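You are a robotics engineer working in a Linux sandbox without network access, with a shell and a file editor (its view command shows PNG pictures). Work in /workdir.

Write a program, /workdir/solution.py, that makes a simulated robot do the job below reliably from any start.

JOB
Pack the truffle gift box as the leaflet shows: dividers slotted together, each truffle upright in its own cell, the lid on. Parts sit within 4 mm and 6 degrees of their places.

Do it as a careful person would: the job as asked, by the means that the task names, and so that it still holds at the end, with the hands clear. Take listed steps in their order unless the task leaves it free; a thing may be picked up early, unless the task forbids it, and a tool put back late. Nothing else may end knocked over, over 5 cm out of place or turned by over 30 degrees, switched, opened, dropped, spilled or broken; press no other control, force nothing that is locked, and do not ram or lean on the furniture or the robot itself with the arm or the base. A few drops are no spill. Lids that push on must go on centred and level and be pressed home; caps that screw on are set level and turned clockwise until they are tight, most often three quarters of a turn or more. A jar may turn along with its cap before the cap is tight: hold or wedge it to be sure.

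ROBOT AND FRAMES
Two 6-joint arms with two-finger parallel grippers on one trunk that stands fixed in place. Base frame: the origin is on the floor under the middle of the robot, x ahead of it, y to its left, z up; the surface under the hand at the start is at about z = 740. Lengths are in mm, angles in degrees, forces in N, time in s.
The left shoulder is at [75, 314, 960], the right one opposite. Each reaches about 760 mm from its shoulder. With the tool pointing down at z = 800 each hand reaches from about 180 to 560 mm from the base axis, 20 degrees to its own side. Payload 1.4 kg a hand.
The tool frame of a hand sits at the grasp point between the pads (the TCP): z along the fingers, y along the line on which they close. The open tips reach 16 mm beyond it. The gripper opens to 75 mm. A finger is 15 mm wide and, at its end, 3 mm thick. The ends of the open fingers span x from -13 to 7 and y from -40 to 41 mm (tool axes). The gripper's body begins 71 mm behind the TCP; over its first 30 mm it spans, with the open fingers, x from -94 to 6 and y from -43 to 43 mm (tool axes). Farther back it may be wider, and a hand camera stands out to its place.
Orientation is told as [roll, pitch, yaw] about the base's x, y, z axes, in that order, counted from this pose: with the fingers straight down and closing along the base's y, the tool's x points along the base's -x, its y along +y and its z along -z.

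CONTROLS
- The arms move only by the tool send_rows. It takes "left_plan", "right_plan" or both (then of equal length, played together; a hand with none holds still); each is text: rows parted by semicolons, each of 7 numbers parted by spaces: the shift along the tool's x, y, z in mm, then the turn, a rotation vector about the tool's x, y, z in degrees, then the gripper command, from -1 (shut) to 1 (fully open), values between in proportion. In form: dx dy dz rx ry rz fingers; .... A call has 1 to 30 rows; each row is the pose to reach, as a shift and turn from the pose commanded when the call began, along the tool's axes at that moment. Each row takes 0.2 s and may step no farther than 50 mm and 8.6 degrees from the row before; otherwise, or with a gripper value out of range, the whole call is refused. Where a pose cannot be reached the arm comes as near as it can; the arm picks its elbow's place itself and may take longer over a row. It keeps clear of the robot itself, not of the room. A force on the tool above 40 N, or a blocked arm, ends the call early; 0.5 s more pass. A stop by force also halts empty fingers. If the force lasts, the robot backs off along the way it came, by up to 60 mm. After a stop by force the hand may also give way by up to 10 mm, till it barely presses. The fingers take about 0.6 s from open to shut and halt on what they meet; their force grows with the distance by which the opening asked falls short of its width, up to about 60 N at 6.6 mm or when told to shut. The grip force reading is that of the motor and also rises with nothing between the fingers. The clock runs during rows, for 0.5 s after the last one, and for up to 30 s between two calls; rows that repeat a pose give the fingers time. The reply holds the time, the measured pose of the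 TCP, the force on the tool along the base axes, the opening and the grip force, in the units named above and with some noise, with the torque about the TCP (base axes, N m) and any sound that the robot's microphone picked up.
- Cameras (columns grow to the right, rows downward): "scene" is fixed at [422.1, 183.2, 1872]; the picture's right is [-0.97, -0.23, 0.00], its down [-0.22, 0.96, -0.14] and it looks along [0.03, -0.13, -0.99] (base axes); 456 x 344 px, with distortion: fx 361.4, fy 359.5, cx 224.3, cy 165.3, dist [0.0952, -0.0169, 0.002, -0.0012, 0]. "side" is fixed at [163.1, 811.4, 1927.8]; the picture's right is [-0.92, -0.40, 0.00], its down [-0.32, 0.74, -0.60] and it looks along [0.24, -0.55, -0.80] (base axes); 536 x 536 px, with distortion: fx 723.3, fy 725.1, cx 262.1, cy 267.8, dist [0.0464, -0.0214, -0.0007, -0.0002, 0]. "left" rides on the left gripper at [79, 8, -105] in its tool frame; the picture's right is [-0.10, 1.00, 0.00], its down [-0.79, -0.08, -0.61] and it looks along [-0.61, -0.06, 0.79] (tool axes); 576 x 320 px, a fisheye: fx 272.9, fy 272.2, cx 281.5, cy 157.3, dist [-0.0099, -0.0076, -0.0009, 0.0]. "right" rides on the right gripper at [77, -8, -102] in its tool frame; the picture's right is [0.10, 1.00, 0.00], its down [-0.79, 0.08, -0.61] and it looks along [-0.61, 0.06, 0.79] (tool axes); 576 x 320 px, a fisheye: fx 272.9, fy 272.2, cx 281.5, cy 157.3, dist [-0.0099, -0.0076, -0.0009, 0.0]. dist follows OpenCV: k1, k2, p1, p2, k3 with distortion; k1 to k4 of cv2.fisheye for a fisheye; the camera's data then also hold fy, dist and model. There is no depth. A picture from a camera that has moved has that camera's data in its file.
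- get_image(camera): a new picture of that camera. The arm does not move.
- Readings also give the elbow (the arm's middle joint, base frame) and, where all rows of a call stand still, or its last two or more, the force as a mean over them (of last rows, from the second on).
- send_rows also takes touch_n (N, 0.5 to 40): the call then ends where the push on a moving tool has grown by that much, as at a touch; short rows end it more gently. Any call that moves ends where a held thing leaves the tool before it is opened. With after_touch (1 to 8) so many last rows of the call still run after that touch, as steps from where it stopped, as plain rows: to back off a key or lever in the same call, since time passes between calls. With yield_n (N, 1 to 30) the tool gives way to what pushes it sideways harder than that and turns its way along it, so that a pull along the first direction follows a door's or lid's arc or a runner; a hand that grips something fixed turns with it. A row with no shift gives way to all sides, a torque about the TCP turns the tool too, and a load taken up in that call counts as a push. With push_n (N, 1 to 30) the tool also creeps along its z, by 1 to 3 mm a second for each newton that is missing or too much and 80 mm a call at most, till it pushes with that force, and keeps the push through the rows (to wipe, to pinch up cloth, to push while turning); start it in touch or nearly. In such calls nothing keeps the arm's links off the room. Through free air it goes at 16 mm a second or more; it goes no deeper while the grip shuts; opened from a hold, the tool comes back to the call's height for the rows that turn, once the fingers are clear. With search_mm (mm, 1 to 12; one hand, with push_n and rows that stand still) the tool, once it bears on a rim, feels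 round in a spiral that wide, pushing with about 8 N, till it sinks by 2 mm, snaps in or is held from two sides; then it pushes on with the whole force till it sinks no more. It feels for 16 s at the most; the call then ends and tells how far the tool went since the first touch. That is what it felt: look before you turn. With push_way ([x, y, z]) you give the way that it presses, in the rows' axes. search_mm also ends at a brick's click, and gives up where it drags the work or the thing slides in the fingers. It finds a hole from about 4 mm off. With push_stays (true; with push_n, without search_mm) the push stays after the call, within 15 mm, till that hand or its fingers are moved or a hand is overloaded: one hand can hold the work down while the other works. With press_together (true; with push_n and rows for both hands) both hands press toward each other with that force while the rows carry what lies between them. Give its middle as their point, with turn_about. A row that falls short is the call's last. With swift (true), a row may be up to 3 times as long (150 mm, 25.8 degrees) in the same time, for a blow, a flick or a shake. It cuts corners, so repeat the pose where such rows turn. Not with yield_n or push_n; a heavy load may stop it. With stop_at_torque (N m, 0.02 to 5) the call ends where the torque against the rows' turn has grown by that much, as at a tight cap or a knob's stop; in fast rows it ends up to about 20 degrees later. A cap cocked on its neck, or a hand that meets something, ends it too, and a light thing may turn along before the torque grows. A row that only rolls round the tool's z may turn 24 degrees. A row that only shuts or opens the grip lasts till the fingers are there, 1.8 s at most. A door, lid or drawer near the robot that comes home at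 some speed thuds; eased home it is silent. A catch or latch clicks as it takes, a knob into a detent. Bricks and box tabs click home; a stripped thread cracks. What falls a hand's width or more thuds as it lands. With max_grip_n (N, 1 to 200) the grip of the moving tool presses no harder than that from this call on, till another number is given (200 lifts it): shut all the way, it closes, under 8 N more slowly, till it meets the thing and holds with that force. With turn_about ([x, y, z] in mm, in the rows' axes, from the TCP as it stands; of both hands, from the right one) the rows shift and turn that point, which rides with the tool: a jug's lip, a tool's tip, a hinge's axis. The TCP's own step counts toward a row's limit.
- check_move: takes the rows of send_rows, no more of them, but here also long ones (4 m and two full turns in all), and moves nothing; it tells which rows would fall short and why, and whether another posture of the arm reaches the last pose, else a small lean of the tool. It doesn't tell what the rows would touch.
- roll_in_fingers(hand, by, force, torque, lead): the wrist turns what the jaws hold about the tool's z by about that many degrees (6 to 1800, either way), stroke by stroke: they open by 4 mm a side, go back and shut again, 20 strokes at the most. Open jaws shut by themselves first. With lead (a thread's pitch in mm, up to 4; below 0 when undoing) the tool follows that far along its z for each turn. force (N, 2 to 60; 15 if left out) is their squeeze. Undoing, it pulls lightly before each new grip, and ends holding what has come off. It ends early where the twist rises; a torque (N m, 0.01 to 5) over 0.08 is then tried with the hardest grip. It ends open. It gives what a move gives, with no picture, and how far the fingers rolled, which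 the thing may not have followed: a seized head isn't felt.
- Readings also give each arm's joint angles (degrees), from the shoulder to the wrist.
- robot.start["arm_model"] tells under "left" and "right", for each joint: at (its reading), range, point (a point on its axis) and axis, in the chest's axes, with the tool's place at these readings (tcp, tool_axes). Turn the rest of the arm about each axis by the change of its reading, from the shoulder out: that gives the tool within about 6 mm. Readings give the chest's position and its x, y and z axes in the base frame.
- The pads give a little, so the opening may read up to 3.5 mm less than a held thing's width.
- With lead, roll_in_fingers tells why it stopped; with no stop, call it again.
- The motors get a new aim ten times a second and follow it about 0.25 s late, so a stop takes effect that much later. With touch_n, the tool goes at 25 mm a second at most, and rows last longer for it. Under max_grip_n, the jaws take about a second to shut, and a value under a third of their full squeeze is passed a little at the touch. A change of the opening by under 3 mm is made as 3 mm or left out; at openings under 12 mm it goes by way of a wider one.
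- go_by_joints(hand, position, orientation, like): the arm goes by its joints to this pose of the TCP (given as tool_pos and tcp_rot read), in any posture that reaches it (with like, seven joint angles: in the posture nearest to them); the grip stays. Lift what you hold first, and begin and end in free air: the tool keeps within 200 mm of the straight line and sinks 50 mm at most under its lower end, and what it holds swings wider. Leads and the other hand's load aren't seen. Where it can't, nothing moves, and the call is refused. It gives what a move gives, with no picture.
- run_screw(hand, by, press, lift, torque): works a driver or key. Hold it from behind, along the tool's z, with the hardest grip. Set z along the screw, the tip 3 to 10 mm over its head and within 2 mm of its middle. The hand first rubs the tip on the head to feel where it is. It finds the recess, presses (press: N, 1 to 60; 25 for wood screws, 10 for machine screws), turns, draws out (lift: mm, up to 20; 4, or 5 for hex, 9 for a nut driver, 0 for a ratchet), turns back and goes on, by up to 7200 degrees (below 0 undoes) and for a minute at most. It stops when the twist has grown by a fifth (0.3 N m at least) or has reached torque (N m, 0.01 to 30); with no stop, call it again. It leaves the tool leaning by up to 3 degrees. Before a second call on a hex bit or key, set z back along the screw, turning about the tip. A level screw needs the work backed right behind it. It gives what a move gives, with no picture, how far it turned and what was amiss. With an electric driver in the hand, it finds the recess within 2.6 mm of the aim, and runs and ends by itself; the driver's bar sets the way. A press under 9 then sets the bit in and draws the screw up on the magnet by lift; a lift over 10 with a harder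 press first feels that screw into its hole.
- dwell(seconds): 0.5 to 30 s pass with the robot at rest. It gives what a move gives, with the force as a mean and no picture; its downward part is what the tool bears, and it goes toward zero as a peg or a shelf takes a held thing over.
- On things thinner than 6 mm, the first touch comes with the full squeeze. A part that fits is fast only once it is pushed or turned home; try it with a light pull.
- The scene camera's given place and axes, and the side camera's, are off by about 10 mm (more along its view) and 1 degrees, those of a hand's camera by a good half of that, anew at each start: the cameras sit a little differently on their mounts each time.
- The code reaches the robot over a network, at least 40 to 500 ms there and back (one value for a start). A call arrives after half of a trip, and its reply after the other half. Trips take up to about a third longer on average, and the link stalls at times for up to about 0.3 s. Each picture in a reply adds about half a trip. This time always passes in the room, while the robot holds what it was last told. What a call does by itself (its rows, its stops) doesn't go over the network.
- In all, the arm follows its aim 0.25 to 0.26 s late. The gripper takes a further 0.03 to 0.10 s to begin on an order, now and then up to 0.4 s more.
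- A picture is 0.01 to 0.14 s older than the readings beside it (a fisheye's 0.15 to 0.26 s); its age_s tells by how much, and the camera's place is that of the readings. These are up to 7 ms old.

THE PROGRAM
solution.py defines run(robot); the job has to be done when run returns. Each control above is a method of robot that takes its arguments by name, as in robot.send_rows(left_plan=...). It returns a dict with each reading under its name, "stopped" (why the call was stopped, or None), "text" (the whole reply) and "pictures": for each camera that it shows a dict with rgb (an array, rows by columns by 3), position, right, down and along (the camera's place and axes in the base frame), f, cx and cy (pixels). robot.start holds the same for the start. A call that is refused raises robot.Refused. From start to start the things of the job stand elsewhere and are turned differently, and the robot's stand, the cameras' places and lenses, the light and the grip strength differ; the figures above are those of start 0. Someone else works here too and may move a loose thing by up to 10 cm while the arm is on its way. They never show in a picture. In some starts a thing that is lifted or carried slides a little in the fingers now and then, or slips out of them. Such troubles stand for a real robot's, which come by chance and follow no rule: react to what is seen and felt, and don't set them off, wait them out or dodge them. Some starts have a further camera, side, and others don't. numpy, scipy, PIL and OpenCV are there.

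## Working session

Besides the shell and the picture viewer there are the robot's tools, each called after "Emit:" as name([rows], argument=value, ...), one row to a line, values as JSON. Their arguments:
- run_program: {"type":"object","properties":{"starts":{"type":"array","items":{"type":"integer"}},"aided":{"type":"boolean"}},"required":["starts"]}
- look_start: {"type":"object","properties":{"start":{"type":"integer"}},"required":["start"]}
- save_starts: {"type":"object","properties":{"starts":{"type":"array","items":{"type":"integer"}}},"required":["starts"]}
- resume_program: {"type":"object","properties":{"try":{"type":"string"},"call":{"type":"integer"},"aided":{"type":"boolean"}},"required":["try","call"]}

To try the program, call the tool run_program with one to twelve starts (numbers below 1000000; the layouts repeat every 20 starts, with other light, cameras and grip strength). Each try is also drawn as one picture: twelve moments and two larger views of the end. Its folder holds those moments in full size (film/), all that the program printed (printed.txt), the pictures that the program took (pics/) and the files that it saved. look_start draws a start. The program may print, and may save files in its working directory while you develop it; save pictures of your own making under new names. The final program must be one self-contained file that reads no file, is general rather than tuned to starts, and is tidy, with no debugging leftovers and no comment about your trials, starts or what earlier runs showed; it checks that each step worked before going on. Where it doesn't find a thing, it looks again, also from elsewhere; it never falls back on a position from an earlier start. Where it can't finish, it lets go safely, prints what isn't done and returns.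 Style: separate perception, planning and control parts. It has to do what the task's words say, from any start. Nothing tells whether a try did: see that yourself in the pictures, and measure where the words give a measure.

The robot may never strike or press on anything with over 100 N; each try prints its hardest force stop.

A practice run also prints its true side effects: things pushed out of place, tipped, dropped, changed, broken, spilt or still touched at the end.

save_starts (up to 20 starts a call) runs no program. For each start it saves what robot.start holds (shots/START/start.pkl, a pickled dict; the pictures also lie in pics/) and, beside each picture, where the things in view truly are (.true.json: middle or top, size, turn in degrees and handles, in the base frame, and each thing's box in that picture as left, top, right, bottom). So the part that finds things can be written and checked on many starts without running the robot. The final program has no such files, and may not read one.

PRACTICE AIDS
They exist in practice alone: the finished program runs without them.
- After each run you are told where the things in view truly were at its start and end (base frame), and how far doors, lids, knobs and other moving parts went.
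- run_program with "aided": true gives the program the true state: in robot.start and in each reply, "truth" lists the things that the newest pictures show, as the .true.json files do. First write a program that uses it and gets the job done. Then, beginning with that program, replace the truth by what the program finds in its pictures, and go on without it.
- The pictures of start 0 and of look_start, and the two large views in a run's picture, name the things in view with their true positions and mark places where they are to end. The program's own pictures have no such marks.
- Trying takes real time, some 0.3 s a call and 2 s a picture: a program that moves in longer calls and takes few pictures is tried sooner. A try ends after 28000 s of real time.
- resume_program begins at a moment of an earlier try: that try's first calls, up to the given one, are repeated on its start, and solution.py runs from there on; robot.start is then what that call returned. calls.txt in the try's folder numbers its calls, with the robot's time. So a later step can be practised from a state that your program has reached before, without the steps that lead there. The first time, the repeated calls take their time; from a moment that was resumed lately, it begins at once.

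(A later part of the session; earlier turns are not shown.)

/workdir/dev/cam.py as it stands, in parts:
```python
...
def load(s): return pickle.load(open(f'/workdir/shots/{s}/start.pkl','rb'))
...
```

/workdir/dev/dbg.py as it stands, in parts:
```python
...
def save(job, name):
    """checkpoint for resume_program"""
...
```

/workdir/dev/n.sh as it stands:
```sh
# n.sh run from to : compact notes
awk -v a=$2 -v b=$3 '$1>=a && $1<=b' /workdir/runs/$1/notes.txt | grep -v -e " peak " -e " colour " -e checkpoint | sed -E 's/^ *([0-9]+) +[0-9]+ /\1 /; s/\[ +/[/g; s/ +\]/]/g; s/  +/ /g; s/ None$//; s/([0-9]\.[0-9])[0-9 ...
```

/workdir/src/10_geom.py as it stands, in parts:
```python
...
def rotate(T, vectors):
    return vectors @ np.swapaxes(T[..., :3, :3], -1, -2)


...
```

Emit:
run_program(starts=[4000,4001,4002,4003,4004,4005,4006,4007,4008,4009,4010,4011], aided=true)

```text
start 4000: the program ran to its end; ended at 333 s after 174 calls; force stops 0; side effects: none; picture: runs/055_start4000/film.png
truly, at the start (base frame, mm): gift box middle [569.0, -40.0, 759.0], turned -92.0 degrees; long divider middle [658.0, 350.0, 759.0], turned -90.0 degrees; long divider middle [698.0, 350.0, 759.0], turned -90.0 degrees; short divider middle [448.0, -275.0, 759.0], turned -90.0 degrees; short divider middle [483.0, -275.0, 759.0], turned -90.0 degrees; short divider middle [518.0, -275.0, 759.0], turned -90.0 degrees; carob truffle middle [468.0, 437.0, 763.0], turned -90.0 degrees; carob truffle middle [468.0, 379.0, 763.0], turned -90.0 degrees; carob truffle middle [468.0, 321.0, 763.0], turned -90.0 degrees; carob truffle middle [468.0, 263.0, 763.0], turned -90.0 degrees; coconut truffle middle [528.0, 437.0, 763.0], turned -90.0 degrees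; coconut truffle middle [528.0, 379.0, 763.0], turned -90.0 degrees; coconut truffle middle [528.0, 321.0, 763.0], turned -90.0 degrees; coconut truffle middle [528.0, 263.0, 763.0], turned -90.0 degrees; raspberry truffle middle [588.0, 437.0, 763.0], turned -90.0 degrees; raspberry truffle middle [588.0, 379.0, 763.0], turned -90.0 degrees
truly, at the end (base frame, mm): gift box middle [408.0, 21.0, 759.0], turned -87.0 degrees; long divider middle [429.0, 21.0, 756.0], turned -87.0 degrees; long divider middle [387.0, 20.0, 756.0], turned -88.0 degrees; short divider middle [448.0, -275.0, 759.0], turned -90.0 degrees; short divider middle [483.0, -275.0, 759.0], turned -90.0 degrees; short divider middle [518.0, -275.0, 759.0], turned -90.0 degrees; carob truffle middle [347.0, 436.0, 763.0], turned -92.0 degrees; carob truffle middle [345.0, 378.0, 763.0], turned -92.0 degrees; carob truffle middle [343.0, 320.0, 763.0], turned -91.0 degrees; carob truffle middle [342.0, 262.0, 763.0], turned -92.0 degrees; coconut truffle middle [407.0, 434.0, 763.0], turned -92.0 degrees; coconut truffle middle [405.0, 376.0, 763.0], turned -92.0 degrees; coconut truffle middle [403.0, 318.0, 763.0], turned -91.0 degrees; coconut truffle middle [402.0, 260.0, 763.0], turned -91.0 degrees; raspberry truffle middle [466.0, 433.0, 763.0], turned -92.0 degrees; raspberry truffle middle [464.0, 375.0, 763.0], turned -92.0 degrees
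case {'kind': np.str_('long divider'), 'share': 0.48680012003369744, 'skip': 1}
dropped at row 5 11 [466.21 176.25 846.61] [(429, 21, 756, -87, 0), (500, 212, 758, -80, 5), (448, -275, 759, -90, 0), (483, -275, 759, -90, 0), (518, -275, 759, -90, 0)]
Trouble (place a long divider): practice drop
Trouble (place a long divider): lost sight of the long divider
undone []

start 4001: the program ran to its end; ended at 266 s after 155 calls; force stops 0; side effects: none; picture: runs/055_start4001/film.png
truly, at the start (base frame, mm): gift box middle [564.0, -2.0, 759.0], turned -119.0 degrees; long divider middle [658.0, 350.0, 759.0], turned -90.0 degrees; long divider middle [698.0, 350.0, 759.0], turned -90.0 degrees; short divider middle [448.0, -275.0, 759.0], turned -90.0 degrees; short divider middle [483.0, -275.0, 759.0], turned -90.0 degrees; short divider middle [518.0, -275.0, 759.0], turned -90.0 degrees; carob truffle middle [468.0, 437.0, 763.0], turned -90.0 degrees; carob truffle middle [468.0, 379.0, 763.0], turned -90.0 degrees; carob truffle middle [468.0, 321.0, 763.0], turned -90.0 degrees; carob truffle middle [468.0, 263.0, 763.0], turned -90.0 degrees; coconut truffle middle [528.0, 437.0, 763.0], turned -90.0 degrees; coconut truffle middle [528.0, 379.0, 763.0], turned -90.0 degrees; coconut truffle middle [528.0, 321.0, 763.0], turned -90.0 degrees; coconut truffle middle [528.0, 263.0, 763.0], turned -90.0 degrees; raspberry truffle middle [588.0, 437.0, 763.0], turned -90.0 degrees; raspberry truffle middle [588.0, 379.0, 763.0], turned -90.0 degrees
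truly, at the end (base frame, mm): gift box middle [406.0, 11.0, 759.0], turned -89.0 degrees; long divider middle [385.0, 11.0, 756.0], turned -89.0 degrees; long divider middle [427.0, 13.0, 756.0], turned -89.0 degrees; short divider middle [448.0, -275.0, 759.0], turned -90.0 degrees; short divider middle [483.0, -275.0, 759.0], turned -90.0 degrees; short divider middle [518.0, -275.0, 759.0], turned -90.0 degrees; carob truffle middle [335.0, 435.0, 763.0], turned -92.0 degrees; carob truffle middle [333.0, 377.0, 763.0], turned -92.0 degrees; carob truffle middle [331.0, 319.0, 763.0], turned -92.0 degrees; carob truffle middle [330.0, 261.0, 763.0], turned -92.0 degrees; coconut truffle middle [394.0, 433.0, 763.0], turned -92.0 degrees; coconut truffle middle [393.0, 375.0, 763.0], turned -92.0 degrees; coconut truffle middle [391.0, 317.0, 763.0], turned -92.0 degrees; coconut truffle middle [390.0, 259.0, 763.0], turned -92.0 degrees; raspberry truffle middle [454.0, 432.0, 763.0], turned -92.0 degrees; raspberry truffle middle [453.0, 374.0, 763.0], turned -92.0 degrees
case {'kind': np.str_('long divider'), 'share': 0.5125026153046361, 'skip': 1}
dropped at row 6 11 [471.18 159.93 846.15] [(385, 10, 756, -89, 0), (494, 191, 757, -80, 4), (448, -275, 759, -90, 0), (483, -275, 759, -90, 0), (518, -275, 759, -90, 0)]
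Trouble (place a long divider): practice drop
undone []

start 4002: the program ran to its end; ended at 343 s after 152 calls; force stops 0; side effects: none; picture: runs/055_start4002/film.png
truly, at the start (base frame, mm): gift box middle [565.0, 20.0, 759.0], turned -83.0 degrees; long divider middle [658.0, 350.0, 759.0], turned -90.0 degrees; long divider middle [698.0, 350.0, 759.0], turned -90.0 degrees; short divider middle [448.0, -275.0, 759.0], turned -90.0 degrees; short divider middle [483.0, -275.0, 759.0], turned -90.0 degrees; short divider middle [518.0, -275.0, 759.0], turned -90.0 degrees; carob truffle middle [468.0, 437.0, 763.0], turned -90.0 degrees; carob truffle middle [468.0, 379.0, 763.0], turned -90.0 degrees; carob truffle middle [468.0, 321.0, 763.0], turned -90.0 degrees; carob truffle middle [468.0, 263.0, 763.0], turned -90.0 degrees; coconut truffle middle [528.0, 437.0, 763.0], turned -90.0 degrees; coconut truffle middle [528.0, 379.0, 763.0], turned -90.0 degrees; coconut truffle middle [528.0, 321.0, 763.0], turned -90.0 degrees; coconut truffle middle [528.0, 263.0, 763.0], turned -90.0 degrees; raspberry truffle middle [588.0, 437.0, 763.0], turned -90.0 degrees; raspberry truffle middle [588.0, 379.0, 763.0], turned -90.0 degrees
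truly, at the end (base frame, mm): gift box middle [401.0, 16.0, 759.0], turned -90.0 degrees; long divider middle [422.0, 16.0, 756.0], turned -91.0 degrees; long divider middle [477.0, 186.0, 756.0], turned -90.0 degrees; short divider middle [448.0, -275.0, 759.0], turned -90.0 degrees; short divider middle [483.0, -275.0, 759.0], turned -90.0 degrees; short divider middle [518.0, -275.0, 759.0], turned -90.0 degrees; carob truffle middle [343.0, 437.0, 763.0], turned -92.0 degrees; carob truffle middle [341.0, 379.0, 763.0], turned -92.0 degrees; carob truffle middle [339.0, 321.0, 763.0], turned -92.0 degrees; carob truffle middle [337.0, 263.0, 763.0], turned -92.0 degrees; coconut truffle middle [403.0, 435.0, 763.0], turned -92.0 degrees; coconut truffle middle [401.0, 377.0, 763.0], turned -92.0 degrees; coconut truffle middle [399.0, 319.0, 763.0], turned -92.0 degrees; coconut truffle middle [397.0, 261.0, 763.0], turned -92.0 degrees; raspberry truffle middle [463.0, 433.0, 763.0], turned -92.0 degrees; raspberry truffle middle [461.0, 375.0, 763.0], turned -92.0 degrees
case {'kind': np.str_('long divider'), 'share': 0.5557705968387947, 'skip': 1}
dropped at row 7 12 [434.81 145.23 843.16] [(422, 16, 756, -91, 0), (477, 186, 756, -90, 32), (448, -275, 759, -90, 0), (483, -275, 759, -90, 0), (518, -275, 759, -90, 0)]
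Trouble (place a long divider): practice drop
Trouble (place a long divider): can't find a long divider
Trouble (place a long divider): can't find a long divider
undone ['place a long divider']

start 4003: the program ran to its end; ended at 297 s after 157 calls; force stops 0; side effects: none; picture: runs/055_start4003/film.png
truly, at the start (base frame, mm): gift box middle [548.0, 41.0, 759.0], turned -105.0 degrees; long divider middle [658.0, 350.0, 759.0], turned -90.0 degrees; long divider middle [698.0, 350.0, 759.0], turned -90.0 degrees; short divider middle [448.0, -275.0, 759.0], turned -90.0 degrees; short divider middle [483.0, -275.0, 759.0], turned -90.0 degrees; short divider middle [518.0, -275.0, 759.0], turned -90.0 degrees; carob truffle middle [468.0, 437.0, 763.0], turned -90.0 degrees; carob truffle middle [468.0, 379.0, 763.0], turned -90.0 degrees; carob truffle middle [468.0, 321.0, 763.0], turned -90.0 degrees; carob truffle middle [468.0, 263.0, 763.0], turned -90.0 degrees; coconut truffle middle [528.0, 437.0, 763.0], turned -90.0 degrees; coconut truffle middle [528.0, 379.0, 763.0], turned -90.0 degrees; coconut truffle middle [528.0, 321.0, 763.0], turned -90.0 degrees; coconut truffle middle [528.0, 263.0, 763.0], turned -90.0 degrees; raspberry truffle middle [588.0, 437.0, 763.0], turned -90.0 degrees; raspberry truffle middle [588.0, 379.0, 763.0], turned -90.0 degrees
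truly, at the end (base frame, mm): gift box middle [405.0, 15.0, 759.0], turned -89.0 degrees; long divider middle [384.0, 15.0, 756.0], turned -89.0 degrees; long divider middle [426.0, 16.0, 756.0], turned -89.0 degrees; short divider middle [448.0, -275.0, 759.0], turned -90.0 degrees; short divider middle [483.0, -275.0, 759.0], turned -90.0 degrees; short divider middle [518.0, -275.0, 759.0], turned -90.0 degrees; carob truffle middle [337.0, 438.0, 763.0], turned -92.0 degrees; carob truffle middle [335.0, 380.0, 763.0], turned -92.0 degrees; carob truffle middle [334.0, 322.0, 763.0], turned -91.0 degrees; carob truffle middle [333.0, 264.0, 763.0], turned -91.0 degrees; coconut truffle middle [397.0, 437.0, 763.0], turned -91.0 degrees; coconut truffle middle [395.0, 379.0, 763.0], turned -92.0 degrees; coconut truffle middle [394.0, 321.0, 763.0], turned -91.0 degrees; coconut truffle middle [392.0, 263.0, 763.0], turned -91.0 degrees; raspberry truffle middle [457.0, 435.0, 763.0], turned -92.0 degrees; raspberry truffle middle [455.0, 377.0, 763.0], turned -92.0 degrees
case {'kind': np.str_('long divider'), 'share': 0.4742887059211265, 'skip': 1}
dropped at row 5 11 [484.23 194.58 844.07] [(384, 13, 756, -89, 0), (513, 219, 759, -82, 6), (448, -275, 759, -90, 0), (483, -275, 759, -90, 0), (518, -275, 759, -90, 0)]
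Trouble (place a long divider): practice drop
undone []

start 4004: the program ran to its end; ended at 322 s after 151 calls; force stops 0; side effects: none; picture: runs/055_start4004/film.png
truly, at the start (base frame, mm): gift box middle [569.0, 76.0, 759.0], turned -87.0 degrees; long divider middle [658.0, 350.0, 759.0], turned -90.0 degrees; long divider middle [698.0, 350.0, 759.0], turned -90.0 degrees; short divider middle [448.0, -275.0, 759.0], turned -90.0 degrees; short divider middle [483.0, -275.0, 759.0], turned -90.0 degrees; short divider middle [518.0, -275.0, 759.0], turned -90.0 degrees; carob truffle middle [468.0, 437.0, 763.0], turned -90.0 degrees; carob truffle middle [468.0, 379.0, 763.0], turned -90.0 degrees; carob truffle middle [468.0, 321.0, 763.0], turned -90.0 degrees; carob truffle middle [468.0, 263.0, 763.0], turned -90.0 degrees; coconut truffle middle [528.0, 437.0, 763.0], turned -90.0 degrees; coconut truffle middle [528.0, 379.0, 763.0], turned -90.0 degrees; coconut truffle middle [528.0, 321.0, 763.0], turned -90.0 degrees; coconut truffle middle [528.0, 263.0, 763.0], turned -90.0 degrees; raspberry truffle middle [588.0, 437.0, 763.0], turned -90.0 degrees; raspberry truffle middle [588.0, 379.0, 763.0], turned -90.0 degrees
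truly, at the end (base frame, mm): gift box middle [416.0, 16.0, 759.0], turned -85.0 degrees; long divider middle [437.0, 18.0, 756.0], turned -85.0 degrees; long divider middle [484.0, 184.0, 755.0], turned -88.0 degrees; short divider middle [448.0, -275.0, 759.0], turned -90.0 degrees; short divider middle [483.0, -275.0, 759.0], turned -90.0 degrees; short divider middle [518.0, -275.0, 759.0], turned -90.0 degrees; carob truffle middle [345.0, 434.0, 763.0], turned -92.0 degrees; carob truffle middle [343.0, 376.0, 763.0], turned -92.0 degrees; carob truffle middle [342.0, 318.0, 763.0], turned -91.0 degrees; carob truffle middle [341.0, 260.0, 763.0], turned -91.0 degrees; coconut truffle middle [405.0, 433.0, 763.0], turned -92.0 degrees; coconut truffle middle [403.0, 375.0, 763.0], turned -92.0 degrees; coconut truffle middle [402.0, 317.0, 763.0], turned -91.0 degrees; coconut truffle middle [401.0, 259.0, 763.0], turned -91.0 degrees; raspberry truffle middle [465.0, 431.0, 763.0], turned -92.0 degrees; raspberry truffle middle [463.0, 373.0, 763.0], turned -92.0 degrees
case {'kind': np.str_('long divider'), 'share': 0.5653402677151484, 'skip': 1}
dropped at row 7 12 [447.25 143.45 842.98] [(437, 18, 756, -85, 0), (484, 184, 755, -88, 37), (448, -275, 759, -90, 0), (483, -275, 759, -90, 0), (518, -275, 759, -90, 0)]
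Trouble (place a long divider): practice drop
Trouble (place a long divider): can't find a long divider
Trouble (place a long divider): can't find a long divider
undone ['place a long divider']

start 4005: the program ran to its end; ended at 265 s after 150 calls; force stops 0; side effects: none; picture: runs/055_start4005/film.png
truly, at the start (base frame, mm): gift box middle [584.0, 2.0, 759.0], turned -65.0 degrees; long divider middle [649.0, 358.0, 759.0], turned -90.0 degrees; long divider middle [689.0, 358.0, 759.0], turned -90.0 degrees; short divider middle [448.0, -275.0, 759.0], turned -90.0 degrees; short divider middle [483.0, -275.0, 759.0], turned -90.0 degrees; short divider middle [518.0, -275.0, 759.0], turned -90.0 degrees; carob truffle middle [459.0, 446.0, 763.0], turned -90.0 degrees; carob truffle middle [459.0, 388.0, 763.0], turned -90.0 degrees; carob truffle middle [458.0, 330.0, 763.0], turned -90.0 degrees; carob truffle middle [458.0, 272.0, 763.0], turned -90.0 degrees; coconut truffle middle [519.0, 445.0, 763.0], turned -90.0 degrees; coconut truffle middle [519.0, 387.0, 763.0], turned -90.0 degrees; coconut truffle middle [518.0, 329.0, 763.0], turned -90.0 degrees; coconut truffle middle [518.0, 271.0, 763.0], turned -90.0 degrees; raspberry truffle middle [579.0, 445.0, 763.0], turned -90.0 degrees; raspberry truffle middle [579.0, 387.0, 763.0], turned -90.0 degrees
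truly, at the end (base frame, mm): gift box middle [402.0, 11.0, 759.0], turned -89.0 degrees; long divider middle [424.0, 11.0, 756.0], turned -89.0 degrees; long divider middle [382.0, 23.0, 774.0], turned -90.0 degrees; short divider middle [448.0, -275.0, 759.0], turned -90.0 degrees; short divider middle [483.0, -275.0, 759.0], turned -90.0 degrees; short divider middle [518.0, -275.0, 759.0], turned -90.0 degrees; carob truffle middle [336.0, 445.0, 763.0], turned -92.0 degrees; carob truffle middle [334.0, 387.0, 763.0], turned -92.0 degrees; carob truffle middle [333.0, 329.0, 763.0], turned -91.0 degrees; carob truffle middle [332.0, 271.0, 763.0], turned -91.0 degrees; coconut truffle middle [396.0, 443.0, 763.0], turned -91.0 degrees; coconut truffle middle [394.0, 385.0, 763.0], turned -92.0 degrees; coconut truffle middle [393.0, 327.0, 763.0], turned -91.0 degrees; coconut truffle middle [392.0, 269.0, 763.0], turned -91.0 degrees; raspberry truffle middle [456.0, 442.0, 763.0], turned -92.0 degrees; raspberry truffle middle [454.0, 384.0, 763.0], turned -92.0 degrees
case {'kind': np.str_('long divider'), 'share': 0.4120140899934215, 'skip': 1}
dropped at row 5 12 [469.65 210.6  843.84] [(424, 11, 756, -89, 0), (502, 236, 759, -84, 0), (448, -275, 759, -90, 0), (483, -275, 759, -90, 0), (518, -275, 759, -90, 0)]
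Trouble (place a long divider): practice drop
undone []

start 4006: the program ran to its end; ended at 445 s after 286 calls; force stops 0; side effects: none; picture: runs/055_start4006/film.png
truly, at the start (base frame, mm): gift box middle [566.0, -10.0, 759.0], turned -113.0 degrees; long divider middle [658.0, 350.0, 759.0], turned -90.0 degrees; long divider middle [698.0, 350.0, 759.0], turned -90.0 degrees; short divider middle [448.0, -275.0, 759.0], turned -90.0 degrees; short divider middle [483.0, -275.0, 759.0], turned -90.0 degrees; short divider middle [518.0, -275.0, 759.0], turned -90.0 degrees; carob truffle middle [468.0, 437.0, 763.0], turned -90.0 degrees; carob truffle middle [468.0, 379.0, 763.0], turned -90.0 degrees; carob truffle middle [468.0, 321.0, 763.0], turned -90.0 degrees; carob truffle middle [468.0, 263.0, 763.0], turned -90.0 degrees; coconut truffle middle [528.0, 437.0, 763.0], turned -90.0 degrees; coconut truffle middle [528.0, 379.0, 763.0], turned -90.0 degrees; coconut truffle middle [528.0, 321.0, 763.0], turned -90.0 degrees; coconut truffle middle [528.0, 263.0, 763.0], turned -90.0 degrees; raspberry truffle middle [588.0, 437.0, 763.0], turned -90.0 degrees; raspberry truffle middle [588.0, 379.0, 763.0], turned -90.0 degrees
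truly, at the end (base frame, mm): gift box middle [411.0, 10.0, 759.0], turned -88.0 degrees; long divider middle [390.0, 10.0, 756.0], turned -88.0 degrees; long divider middle [432.0, 12.0, 756.0], turned -88.0 degrees; short divider middle [412.0, 11.0, 756.0], turned -178.0 degrees; short divider middle [410.0, 53.0, 756.0], turned -178.0 degrees; short divider middle [475.0, -195.0, 754.0], turned -103.0 degrees; carob truffle middle [331.0, 437.0, 763.0], turned -91.0 degrees; carob truffle middle [330.0, 379.0, 763.0], turned -91.0 degrees; carob truffle middle [328.0, 321.0, 763.0], turned -91.0 degrees; carob truffle middle [327.0, 263.0, 763.0], turned -91.0 degrees; coconut truffle middle [391.0, 436.0, 763.0], turned -91.0 degrees; coconut truffle middle [390.0, 378.0, 763.0], turned -91.0 degrees; coconut truffle middle [388.0, 320.0, 763.0], turned -91.0 degrees; coconut truffle middle [387.0, 262.0, 763.0], turned -91.0 degrees; raspberry truffle middle [451.0, 434.0, 763.0], turned -91.0 degrees; raspberry truffle middle [449.0, 376.0, 763.0], turned -91.0 degrees
case {'kind': np.str_('short divider'), 'share': 0.2956272094816157, 'skip': 2}
dropped at row 3 9 [ 461.82 -150.    844.  ] [(390, 10, 756, -88, 0), (432, 11, 756, -88, 0), (412, 11, 756, -178, 0), (410, 53, 756, -178, 0), (474, -195, 754, -103, 116)]
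Trouble (place a short divider): practice drop
undone []

start 4007: the program ran to its end; ended at 329 s after 146 calls; force stops 0; side effects: none; picture: runs/055_start4007/film.png
truly, at the start (base frame, mm): gift box middle [568.0, -18.0, 759.0], turned -79.0 degrees; long divider middle [658.0, 350.0, 759.0], turned -90.0 degrees; long divider middle [698.0, 350.0, 759.0], turned -90.0 degrees; short divider middle [448.0, -275.0, 759.0], turned -90.0 degrees; short divider middle [483.0, -275.0, 759.0], turned -90.0 degrees; short divider middle [518.0, -275.0, 759.0], turned -90.0 degrees; carob truffle middle [468.0, 437.0, 763.0], turned -90.0 degrees; carob truffle middle [468.0, 379.0, 763.0], turned -90.0 degrees; carob truffle middle [468.0, 321.0, 763.0], turned -90.0 degrees; carob truffle middle [468.0, 263.0, 763.0], turned -90.0 degrees; coconut truffle middle [528.0, 437.0, 763.0], turned -90.0 degrees; coconut truffle middle [528.0, 379.0, 763.0], turned -90.0 degrees; coconut truffle middle [528.0, 321.0, 763.0], turned -90.0 degrees; coconut truffle middle [528.0, 263.0, 763.0], turned -90.0 degrees; raspberry truffle middle [588.0, 437.0, 763.0], turned -90.0 degrees; raspberry truffle middle [588.0, 379.0, 763.0], turned -90.0 degrees
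truly, at the end (base frame, mm): gift box middle [407.0, 15.0, 759.0], turned -87.0 degrees; long divider middle [428.0, 17.0, 756.0], turned -88.0 degrees; long divider middle [482.0, 186.0, 747.0], turned -90.0 degrees; short divider middle [448.0, -275.0, 759.0], turned -90.0 degrees; short divider middle [483.0, -275.0, 759.0], turned -90.0 degrees; short divider middle [518.0, -275.0, 759.0], turned -90.0 degrees; carob truffle middle [343.0, 439.0, 763.0], turned -92.0 degrees; carob truffle middle [341.0, 381.0, 763.0], turned -92.0 degrees; carob truffle middle [340.0, 323.0, 763.0], turned -91.0 degrees; carob truffle middle [338.0, 264.0, 763.0], turned -91.0 degrees; coconut truffle middle [403.0, 437.0, 763.0], turned -92.0 degrees; coconut truffle middle [401.0, 379.0, 763.0], turned -92.0 degrees; coconut truffle middle [400.0, 321.0, 763.0], turned -91.0 degrees; coconut truffle middle [398.0, 263.0, 763.0], turned -91.0 degrees; raspberry truffle middle [463.0, 435.0, 763.0], turned -92.0 degrees; raspberry truffle middle [461.0, 378.0, 763.0], turned -92.0 degrees
case {'kind': np.str_('long divider'), 'share': 0.5810533549194186, 'skip': 1}
dropped at row 7 12 [445.24 152.41 844.11] [(428, 17, 756, -88, 0), (482, 186, 747, -90, 90), (448, -275, 759, -90, 0), (483, -275, 759, -90, 0), (518, -275, 759, -90, 0)]
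Trouble (place a long divider): practice drop
Trouble (place a long divider): can't find a long divider
Trouble (place a long divider): lost sight of the long divider
undone ['place a long divider']

start 4008: the program ran to its end; ended at 286 s after 152 calls; force stops 0; side effects: none; picture: runs/055_start4008/film.png
truly, at the start (base frame, mm): gift box middle [546.0, 52.0, 759.0], turned -80.0 degrees; long divider middle [653.0, 345.0, 759.0], turned -92.0 degrees; long divider middle [693.0, 344.0, 759.0], turned -92.0 degrees; short divider middle [448.0, -275.0, 759.0], turned -90.0 degrees; short divider middle [483.0, -275.0, 759.0], turned -90.0 degrees; short divider middle [518.0, -275.0, 759.0], turned -90.0 degrees; carob truffle middle [466.0, 438.0, 763.0], turned -92.0 degrees; carob truffle middle [464.0, 380.0, 763.0], turned -92.0 degrees; carob truffle middle [462.0, 322.0, 763.0], turned -92.0 degrees; carob truffle middle [461.0, 264.0, 763.0], turned -92.0 degrees; coconut truffle middle [526.0, 436.0, 763.0], turned -92.0 degrees; coconut truffle middle [524.0, 378.0, 763.0], turned -92.0 degrees; coconut truffle middle [522.0, 320.0, 763.0], turned -92.0 degrees; coconut truffle middle [521.0, 262.0, 763.0], turned -92.0 degrees; raspberry truffle middle [586.0, 434.0, 763.0], turned -92.0 degrees; raspberry truffle middle [584.0, 376.0, 763.0], turned -92.0 degrees
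truly, at the end (base frame, mm): gift box middle [406.0, 22.0, 759.0], turned -92.0 degrees; long divider middle [427.0, 22.0, 756.0], turned -91.0 degrees; long divider middle [470.0, 157.0, 755.0], turned -78.0 degrees; short divider middle [448.0, -275.0, 759.0], turned -90.0 degrees; short divider middle [483.0, -275.0, 759.0], turned -90.0 degrees; short divider middle [518.0, -275.0, 759.0], turned -90.0 degrees; carob truffle middle [344.0, 439.0, 763.0], turned -94.0 degrees; carob truffle middle [340.0, 382.0, 763.0], turned -94.0 degrees; carob truffle middle [336.0, 324.0, 763.0], turned -94.0 degrees; carob truffle middle [332.0, 266.0, 763.0], turned -94.0 degrees; coconut truffle middle [404.0, 435.0, 763.0], turned -94.0 degrees; coconut truffle middle [400.0, 377.0, 763.0], turned -94.0 degrees; coconut truffle middle [396.0, 319.0, 763.0], turned -94.0 degrees; coconut truffle middle [392.0, 262.0, 763.0], turned -94.0 degrees; raspberry truffle middle [464.0, 431.0, 763.0], turned -94.0 degrees; raspberry truffle middle [459.0, 373.0, 763.0], turned -94.0 degrees
case {'kind': np.str_('long divider'), 'share': 0.6009976176586012, 'skip': 1}
dropped at row 7 11 [426.41 126.28 846.45] [(427, 22, 756, -91, 0), (470, 157, 755, -78, 16), (448, -275, 759, -90, 0), (483, -275, 759, -90, 0), (518, -275, 759, -90, 0)]
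Trouble (place a long divider): practice drop
Trouble (place a long divider): can't find a long divider
Trouble (place a long divider): can't find a long divider
undone ['place a long divider']

start 4009: the program ran to its end; ended at 492 s after 299 calls; force stops 0; side effects: none; picture: runs/055_start4009/film.png
truly, at the start (base frame, mm): gift box middle [569.0, 27.0, 759.0], turned -61.0 degrees; long divider middle [658.0, 350.0, 759.0], turned -90.0 degrees; long divider middle [698.0, 350.0, 759.0], turned -90.0 degrees; short divider middle [448.0, -275.0, 759.0], turned -90.0 degrees; short divider middle [483.0, -275.0, 759.0], turned -90.0 degrees; short divider middle [518.0, -275.0, 759.0], turned -90.0 degrees; carob truffle middle [468.0, 437.0, 763.0], turned -90.0 degrees; carob truffle middle [468.0, 379.0, 763.0], turned -90.0 degrees; carob truffle middle [468.0, 321.0, 763.0], turned -90.0 degrees; carob truffle middle [468.0, 263.0, 763.0], turned -90.0 degrees; coconut truffle middle [528.0, 437.0, 763.0], turned -90.0 degrees; coconut truffle middle [528.0, 379.0, 763.0], turned -90.0 degrees; coconut truffle middle [528.0, 321.0, 763.0], turned -90.0 degrees; coconut truffle middle [528.0, 263.0, 763.0], turned -90.0 degrees; raspberry truffle middle [588.0, 437.0, 763.0], turned -90.0 degrees; raspberry truffle middle [588.0, 379.0, 763.0], turned -90.0 degrees
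truly, at the end (base frame, mm): gift box middle [411.0, 26.0, 759.0], turned -87.0 degrees; long divider middle [432.0, 28.0, 756.0], turned -87.0 degrees; long divider middle [390.0, 26.0, 756.0], turned -87.0 degrees; short divider middle [410.0, 27.0, 756.0], turned -177.0 degrees; short divider middle [414.0, -16.0, 756.0], turned -177.0 degrees; short divider middle [470.0, -168.0, 749.0], turned -132.0 degrees; carob truffle middle [347.0, 438.0, 763.0], turned -91.0 degrees; carob truffle middle [346.0, 380.0, 763.0], turned -91.0 degrees; carob truffle middle [344.0, 322.0, 763.0], turned -91.0 degrees; carob truffle middle [343.0, 264.0, 763.0], turned -91.0 degrees; coconut truffle middle [407.0, 437.0, 763.0], turned -91.0 degrees; coconut truffle middle [406.0, 378.0, 763.0], turned -91.0 degrees; coconut truffle middle [404.0, 320.0, 763.0], turned -91.0 degrees; coconut truffle middle [403.0, 262.0, 763.0], turned -91.0 degrees; raspberry truffle middle [467.0, 435.0, 763.0], turned -91.0 degrees; raspberry truffle middle [465.0, 377.0, 763.0], turned -91.0 degrees
case {'kind': np.str_('short divider'), 'share': 0.35905771286015137, 'skip': 2}
dropped at row 8 23 [ 471.32 -144.07  844.28] [(432, 28, 756, -87, 0), (390, 26, 756, -87, 0), (410, 27, 756, -177, 0), (414, -16, 756, -177, 0), (470, -168, 749, -132, 90)]
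Trouble (place a short divider): practice drop
Trouble (place a short divider): the short divider isn't in the fingers
Trouble (place a short divider): the short divider isn't in the fingers
undone ['place a short divider']

start 4010: the program ran to its end; ended at 334 s after 159 calls; force stops 0; side effects: none; picture: runs/055_start4010/film.png
truly, at the start (base frame, mm): gift box middle [564.0, 57.0, 759.0], turned -99.0 degrees; long divider middle [658.0, 350.0, 759.0], turned -90.0 degrees; long divider middle [698.0, 350.0, 759.0], turned -90.0 degrees; short divider middle [448.0, -275.0, 759.0], turned -90.0 degrees; short divider middle [483.0, -275.0, 759.0], turned -90.0 degrees; short divider middle [518.0, -275.0, 759.0], turned -90.0 degrees; carob truffle middle [468.0, 437.0, 763.0], turned -90.0 degrees; carob truffle middle [468.0, 379.0, 763.0], turned -90.0 degrees; carob truffle middle [468.0, 321.0, 763.0], turned -90.0 degrees; carob truffle middle [468.0, 263.0, 763.0], turned -90.0 degrees; coconut truffle middle [528.0, 437.0, 763.0], turned -90.0 degrees; coconut truffle middle [528.0, 379.0, 763.0], turned -90.0 degrees; coconut truffle middle [528.0, 321.0, 763.0], turned -90.0 degrees; coconut truffle middle [528.0, 263.0, 763.0], turned -90.0 degrees; raspberry truffle middle [588.0, 437.0, 763.0], turned -90.0 degrees; raspberry truffle middle [588.0, 379.0, 763.0], turned -90.0 degrees
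truly, at the end (base frame, mm): gift box middle [397.0, 14.0, 759.0], turned -92.0 degrees; long divider middle [376.0, 16.0, 756.0], turned -92.0 degrees; long divider middle [504.0, 248.0, 754.0], turned -84.0 degrees; short divider middle [448.0, -275.0, 759.0], turned -90.0 degrees; short divider middle [483.0, -275.0, 759.0], turned -90.0 degrees; short divider middle [518.0, -275.0, 759.0], turned -90.0 degrees; carob truffle middle [332.0, 437.0, 763.0], turned -93.0 degrees; carob truffle middle [329.0, 379.0, 763.0], turned -93.0 degrees; carob truffle middle [327.0, 321.0, 763.0], turned -92.0 degrees; carob truffle middle [324.0, 263.0, 763.0], turned -92.0 degrees; coconut truffle middle [392.0, 434.0, 763.0], turned -93.0 degrees; coconut truffle middle [389.0, 376.0, 763.0], turned -93.0 degrees; coconut truffle middle [387.0, 318.0, 763.0], turned -92.0 degrees; coconut truffle middle [384.0, 260.0, 763.0], turned -92.0 degrees; raspberry truffle middle [452.0, 432.0, 763.0], turned -93.0 degrees; raspberry truffle middle [449.0, 374.0, 763.0], turned -93.0 degrees
case {'kind': np.str_('long divider'), 'share': 0.3450935097280325, 'skip': 1}
dropped at row 4 11 [488.96 213.71 843.61] [(376, 16, 756, -92, 0), (504, 248, 754, -84, 93), (448, -275, 759, -90, 0), (483, -275, 759, -90, 0), (518, -275, 759, -90, 0)]
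Trouble (place a long divider): practice drop
Trouble (place a long divider): can't find a long divider
Trouble (place a long divider): can't find a long divider
undone ['place a long divider']

start 4011: the program ran to its end; ended at 290 s after 148 calls; force stops 0; side effects: none; picture: runs/055_start4011/film.png
truly, at the start (base frame, mm): gift box middle [564.0, -16.0, 759.0], turned -63.0 degrees; long divider middle [658.0, 350.0, 759.0], turned -90.0 degrees; long divider middle [698.0, 350.0, 759.0], turned -90.0 degrees; short divider middle [448.0, -275.0, 759.0], turned -90.0 degrees; short divider middle [483.0, -275.0, 759.0], turned -90.0 degrees; short divider middle [518.0, -275.0, 759.0], turned -90.0 degrees; carob truffle middle [468.0, 437.0, 763.0], turned -90.0 degrees; carob truffle middle [468.0, 379.0, 763.0], turned -90.0 degrees; carob truffle middle [468.0, 321.0, 763.0], turned -90.0 degrees; carob truffle middle [468.0, 263.0, 763.0], turned -90.0 degrees; coconut truffle middle [528.0, 437.0, 763.0], turned -90.0 degrees; coconut truffle middle [528.0, 379.0, 763.0], turned -90.0 degrees; coconut truffle middle [528.0, 321.0, 763.0], turned -90.0 degrees; coconut truffle middle [528.0, 263.0, 763.0], turned -90.0 degrees; raspberry truffle middle [588.0, 437.0, 763.0], turned -90.0 degrees; raspberry truffle middle [588.0, 379.0, 763.0], turned -90.0 degrees
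truly, at the end (base frame, mm): gift box middle [405.0, 19.0, 759.0], turned -88.0 degrees; long divider middle [426.0, 21.0, 756.0], turned -88.0 degrees; long divider middle [493.0, 205.0, 758.0], turned -80.0 degrees; short divider middle [448.0, -275.0, 759.0], turned -90.0 degrees; short divider middle [483.0, -275.0, 759.0], turned -90.0 degrees; short divider middle [518.0, -275.0, 759.0], turned -90.0 degrees; carob truffle middle [346.0, 440.0, 763.0], turned -92.0 degrees; carob truffle middle [344.0, 382.0, 763.0], turned -92.0 degrees; carob truffle middle [342.0, 324.0, 763.0], turned -91.0 degrees; carob truffle middle [341.0, 265.0, 763.0], turned -91.0 degrees; coconut truffle middle [406.0, 438.0, 763.0], turned -92.0 degrees; coconut truffle middle [404.0, 380.0, 763.0], turned -92.0 degrees; coconut truffle middle [402.0, 322.0, 763.0], turned -91.0 degrees; coconut truffle middle [401.0, 264.0, 763.0], turned -91.0 degrees; raspberry truffle middle [465.0, 437.0, 763.0], turned -92.0 degrees; raspberry truffle middle [464.0, 379.0, 763.0], turned -92.0 degrees
case {'kind': np.str_('long divider'), 'share': 0.5320589215887286, 'skip': 1}
dropped at row 6 12 [457.76 178.89 843.65] [(426, 21, 756, -88, 0), (493, 205, 758, -80, 5), (448, -275, 759, -90, 0), (483, -275, 759, -90, 0), (518, -275, 759, -90, 0)]
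Trouble (place a long divider): practice drop
Trouble (place a long divider): can't find a long divider
Trouble (place a long divider): can't find a long divider
undone ['place a long divider']
```

```bash
cd /workdir && grep -n "TROUBLE" runs/055_start4005/notes.txt runs/055_start4006/notes.txt | cut -c1-150; echo; sh dev/n.sh 055_start4005 112 150 150 | grep -v -e " move " -e flavour -e stance -e "fit truffle" -e "align" | tail -32; echo; sh dev/n.sh 055_start4006 245 290 150 | grep -v -e " move " -e flavour -e stance -e "fit truffle" -e align | tail -36
```

```text
runs/055_start4005/notes.txt:640: 101  247 TROUBLE place a long divider practice drop
runs/055_start4006/notes.txt:822: 221  553 TROUBLE place a short divider practice drop

116 fit coconut 0.6 [0.8 -1.2 -0. 0.]
116 fit coconut 0.5 [0.9 -1.1 -0. 0.]
116 fit coconut 0.5 [1.8 -0.6 0. -0.]
116 fit coconut 0.5 [2.2 -0.2 0. 0.]
116 fit coconut 0.4 [2.3 0.1 -0. -0.]
116 fit coconut 0.4 [2.2 0.4 -0. -0.]
116 fit coconut 0.3 [-1.1 0.3 0. 0.]
116 fit coconut 0.4 [-1.2 0.7 0. -0.]
116 fit coconut 0.4 [-0.8 -0.1 0. -0.]
116 fit coconut 0.5 [-0.5 -0.4 0. -0.]
116 fit coconut 0.5 [-0.3 -0.2 0. -0.]
116 fit coconut 0.6 [-0.2 -0.5 -0. -0.]
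116 fit coconut 0.6 [-0.1 -0.4 -0. -0.]
116 fit coconut 0.6 [-0.0 0.1 -0. -0.]
116 fit coconut 0.6 [-0.1 0.2 -0. -0.]
116 fit coconut 0.7 [-0.1 0.2 -0. -0.]
116 survey [('lon', 508, 233, 740), ('car', 333, 333, 748), ('car', 332, 274, 748), ('car', 337, 449, 748), ('car', 335, 391, 748), ('ras', 452, 271, 
118 locate left left tray 0.9 [0.7 -0.5 -0.1 -1.3 0.1 0.6]
118 fit long divider 0.9 [3.2 -7.2 -1. -0.6]
120 locate left left tray 0.9 [-0.0 -0.1 0.0 0.1 0.0 0.0]
120 fit long divider 0.9 [1.9 0.3 0.0 -1.2]
126 locate left box 0.9 [-2.2 1.0 -0.1 -0.1 0.1 -0.6]
126 card 10.2 5.3 79.42
128 locate left box 0.9 [0.4 -1.1 0.1 1.0 0.0 0.3]
128 level [-0.0 -0.0 2.9 0.2 -0.2 -0.] [(376, 23, 773, -65, 12)]
131 locate left box 0.8 [0.2 -0.7 0.0 -0.8 0.0 0.2]
134 locate left box 0.9 [1.5 -0.2 -0.2 0.9 0.2 -0.0]
134 offset [-0.4 -0.0 2.7 -0.2 0.2 0.5] [(402, 11, 759, -89, 0)] [(382, 23, 801, -89, 12)]
136 locate left box 0.8 [0.3 -0.2 -0.0 0.2 0.0 -0.0]
136 offset [-0.3 0.1 -0.2 0.3 -0.2 -0.0] [(402, 11, 759, -89, 0)] [(382, 23, 798, -90, 12)]
145 locate left box 0.8 [-0.7 0.3 0.2 0.3 -0.0 0.0]
145 offset [-0.1 0.3 1.7 0.3 -0.0 -0.3] [(402, 11, 759, -89, 0)] [(382, 23, 775, -90, 12)]

245 locate right right tray 0.9 [1.0 -0.2 -0.1 -2.6 0.0 0.6]
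245 fit short divider 0.6 [1.4 -4.0 0.6 -0.2]
247 locate right right tray 0.9 [0.2 -1.7 -0.0 -0.7 -0.0 -0.0]
247 fit short divider 0.6 [-3. 1.2 0.1 0.9]
249 locate right right tray 0.8 [0.7 -1.8 -0.0 -1.1 -0.0 0.0]
249 fit short divider 0.6 [0.7 0.4 0.0 0.3]
256 locate right box 0.8 [-5.0 4.1 1.2 -1.8 0.3 -0.2]
256 card 2.2 37.2 38.19
258 locate right box 0.8 [-1.6 0.2 0.0 0.4 -0.5 -0.3]
258 level [0.0 -0.0 7.5 0.2 0.1 0.] [(412, 11, 756, -178, 0)]
261 locate right box 0.8 [-1.3 -0.0 0.0 -1.0 -0.5 -0.2]
264 locate right box 0.8 [0.7 1.2 -0.1 1.2 0.3 0.2]
264 offset [1.4 -0.0 3.8 0.4 0.2 0.3] [(411, 10, 759, -88, 0)] [(412, 11, 756, -178, 0)]
266 locate right box 0.8 [0.9 0.9 0.1 0.5 0.0 0.1]
266 offset [0.6 -1.1 0.7 0.3 0.1 0.0] [(411, 10, 759, -88, 0)] [(412, 11, 756, -178, 0)]
268 locate right box 0.8 [0.2 0.3 0.1 -0.1 0.0 0.0]
268 offset [0.8 -0.8 0.2 -0.0 0.2 -0.2] [(411, 10, 759, -88, 0)] [(412, 11, 756, -178, 0)]
270 locate right box 0.9 [0.1 0.0 -0.0 -0.1 -0.0 -0.0]
270 offset [-0.7 0.2 -0.6 -0.3 0.0 0.0] [(411, 10, 759, -88, 0)] [(412, 11, 756, -178, 0)]
281 locate right box 0.8 [-0.9 -0.3 -0.1 0.5 -0.0 0.0]
281 offset [-0.2 1.1 -4.3 -0.3 -0.0 0.1] [(411, 10, 759, -88, 0)] [(412, 11, 756, -178, 0)]
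```

```bash
cd /workdir && python - <<'E'
import glob,pickle,numpy as np
from PIL import Image, ImageDraw
W=Image.new('RGB',(480*4,300*3))
for k,r in enumerate(sorted(glob.glob('runs/055_start*'))):
    fs=sorted(glob.glob(r+'/views_*.pkl')); 
    short=r[-4:] in('4006','4009')
    d=None
    for f in fs:
        e=pickle.load(open(f,'rb'))
        if (e['tray'][1,3]<0)==short: d=e;break
    v=d['views'][1]
    i=Image.fromarray(v['rgb']).rotate(180).crop((0,20,480,320) if short else (96,20,576,320)); ImageDraw.Draw(i).text((4,4),r[-4:],fill='yellow',font_size=18); W.paste(i,(480*(k%4),300*(k//4)))
W.save('/tmp/a.png')
E
```

```text
(no output)
```

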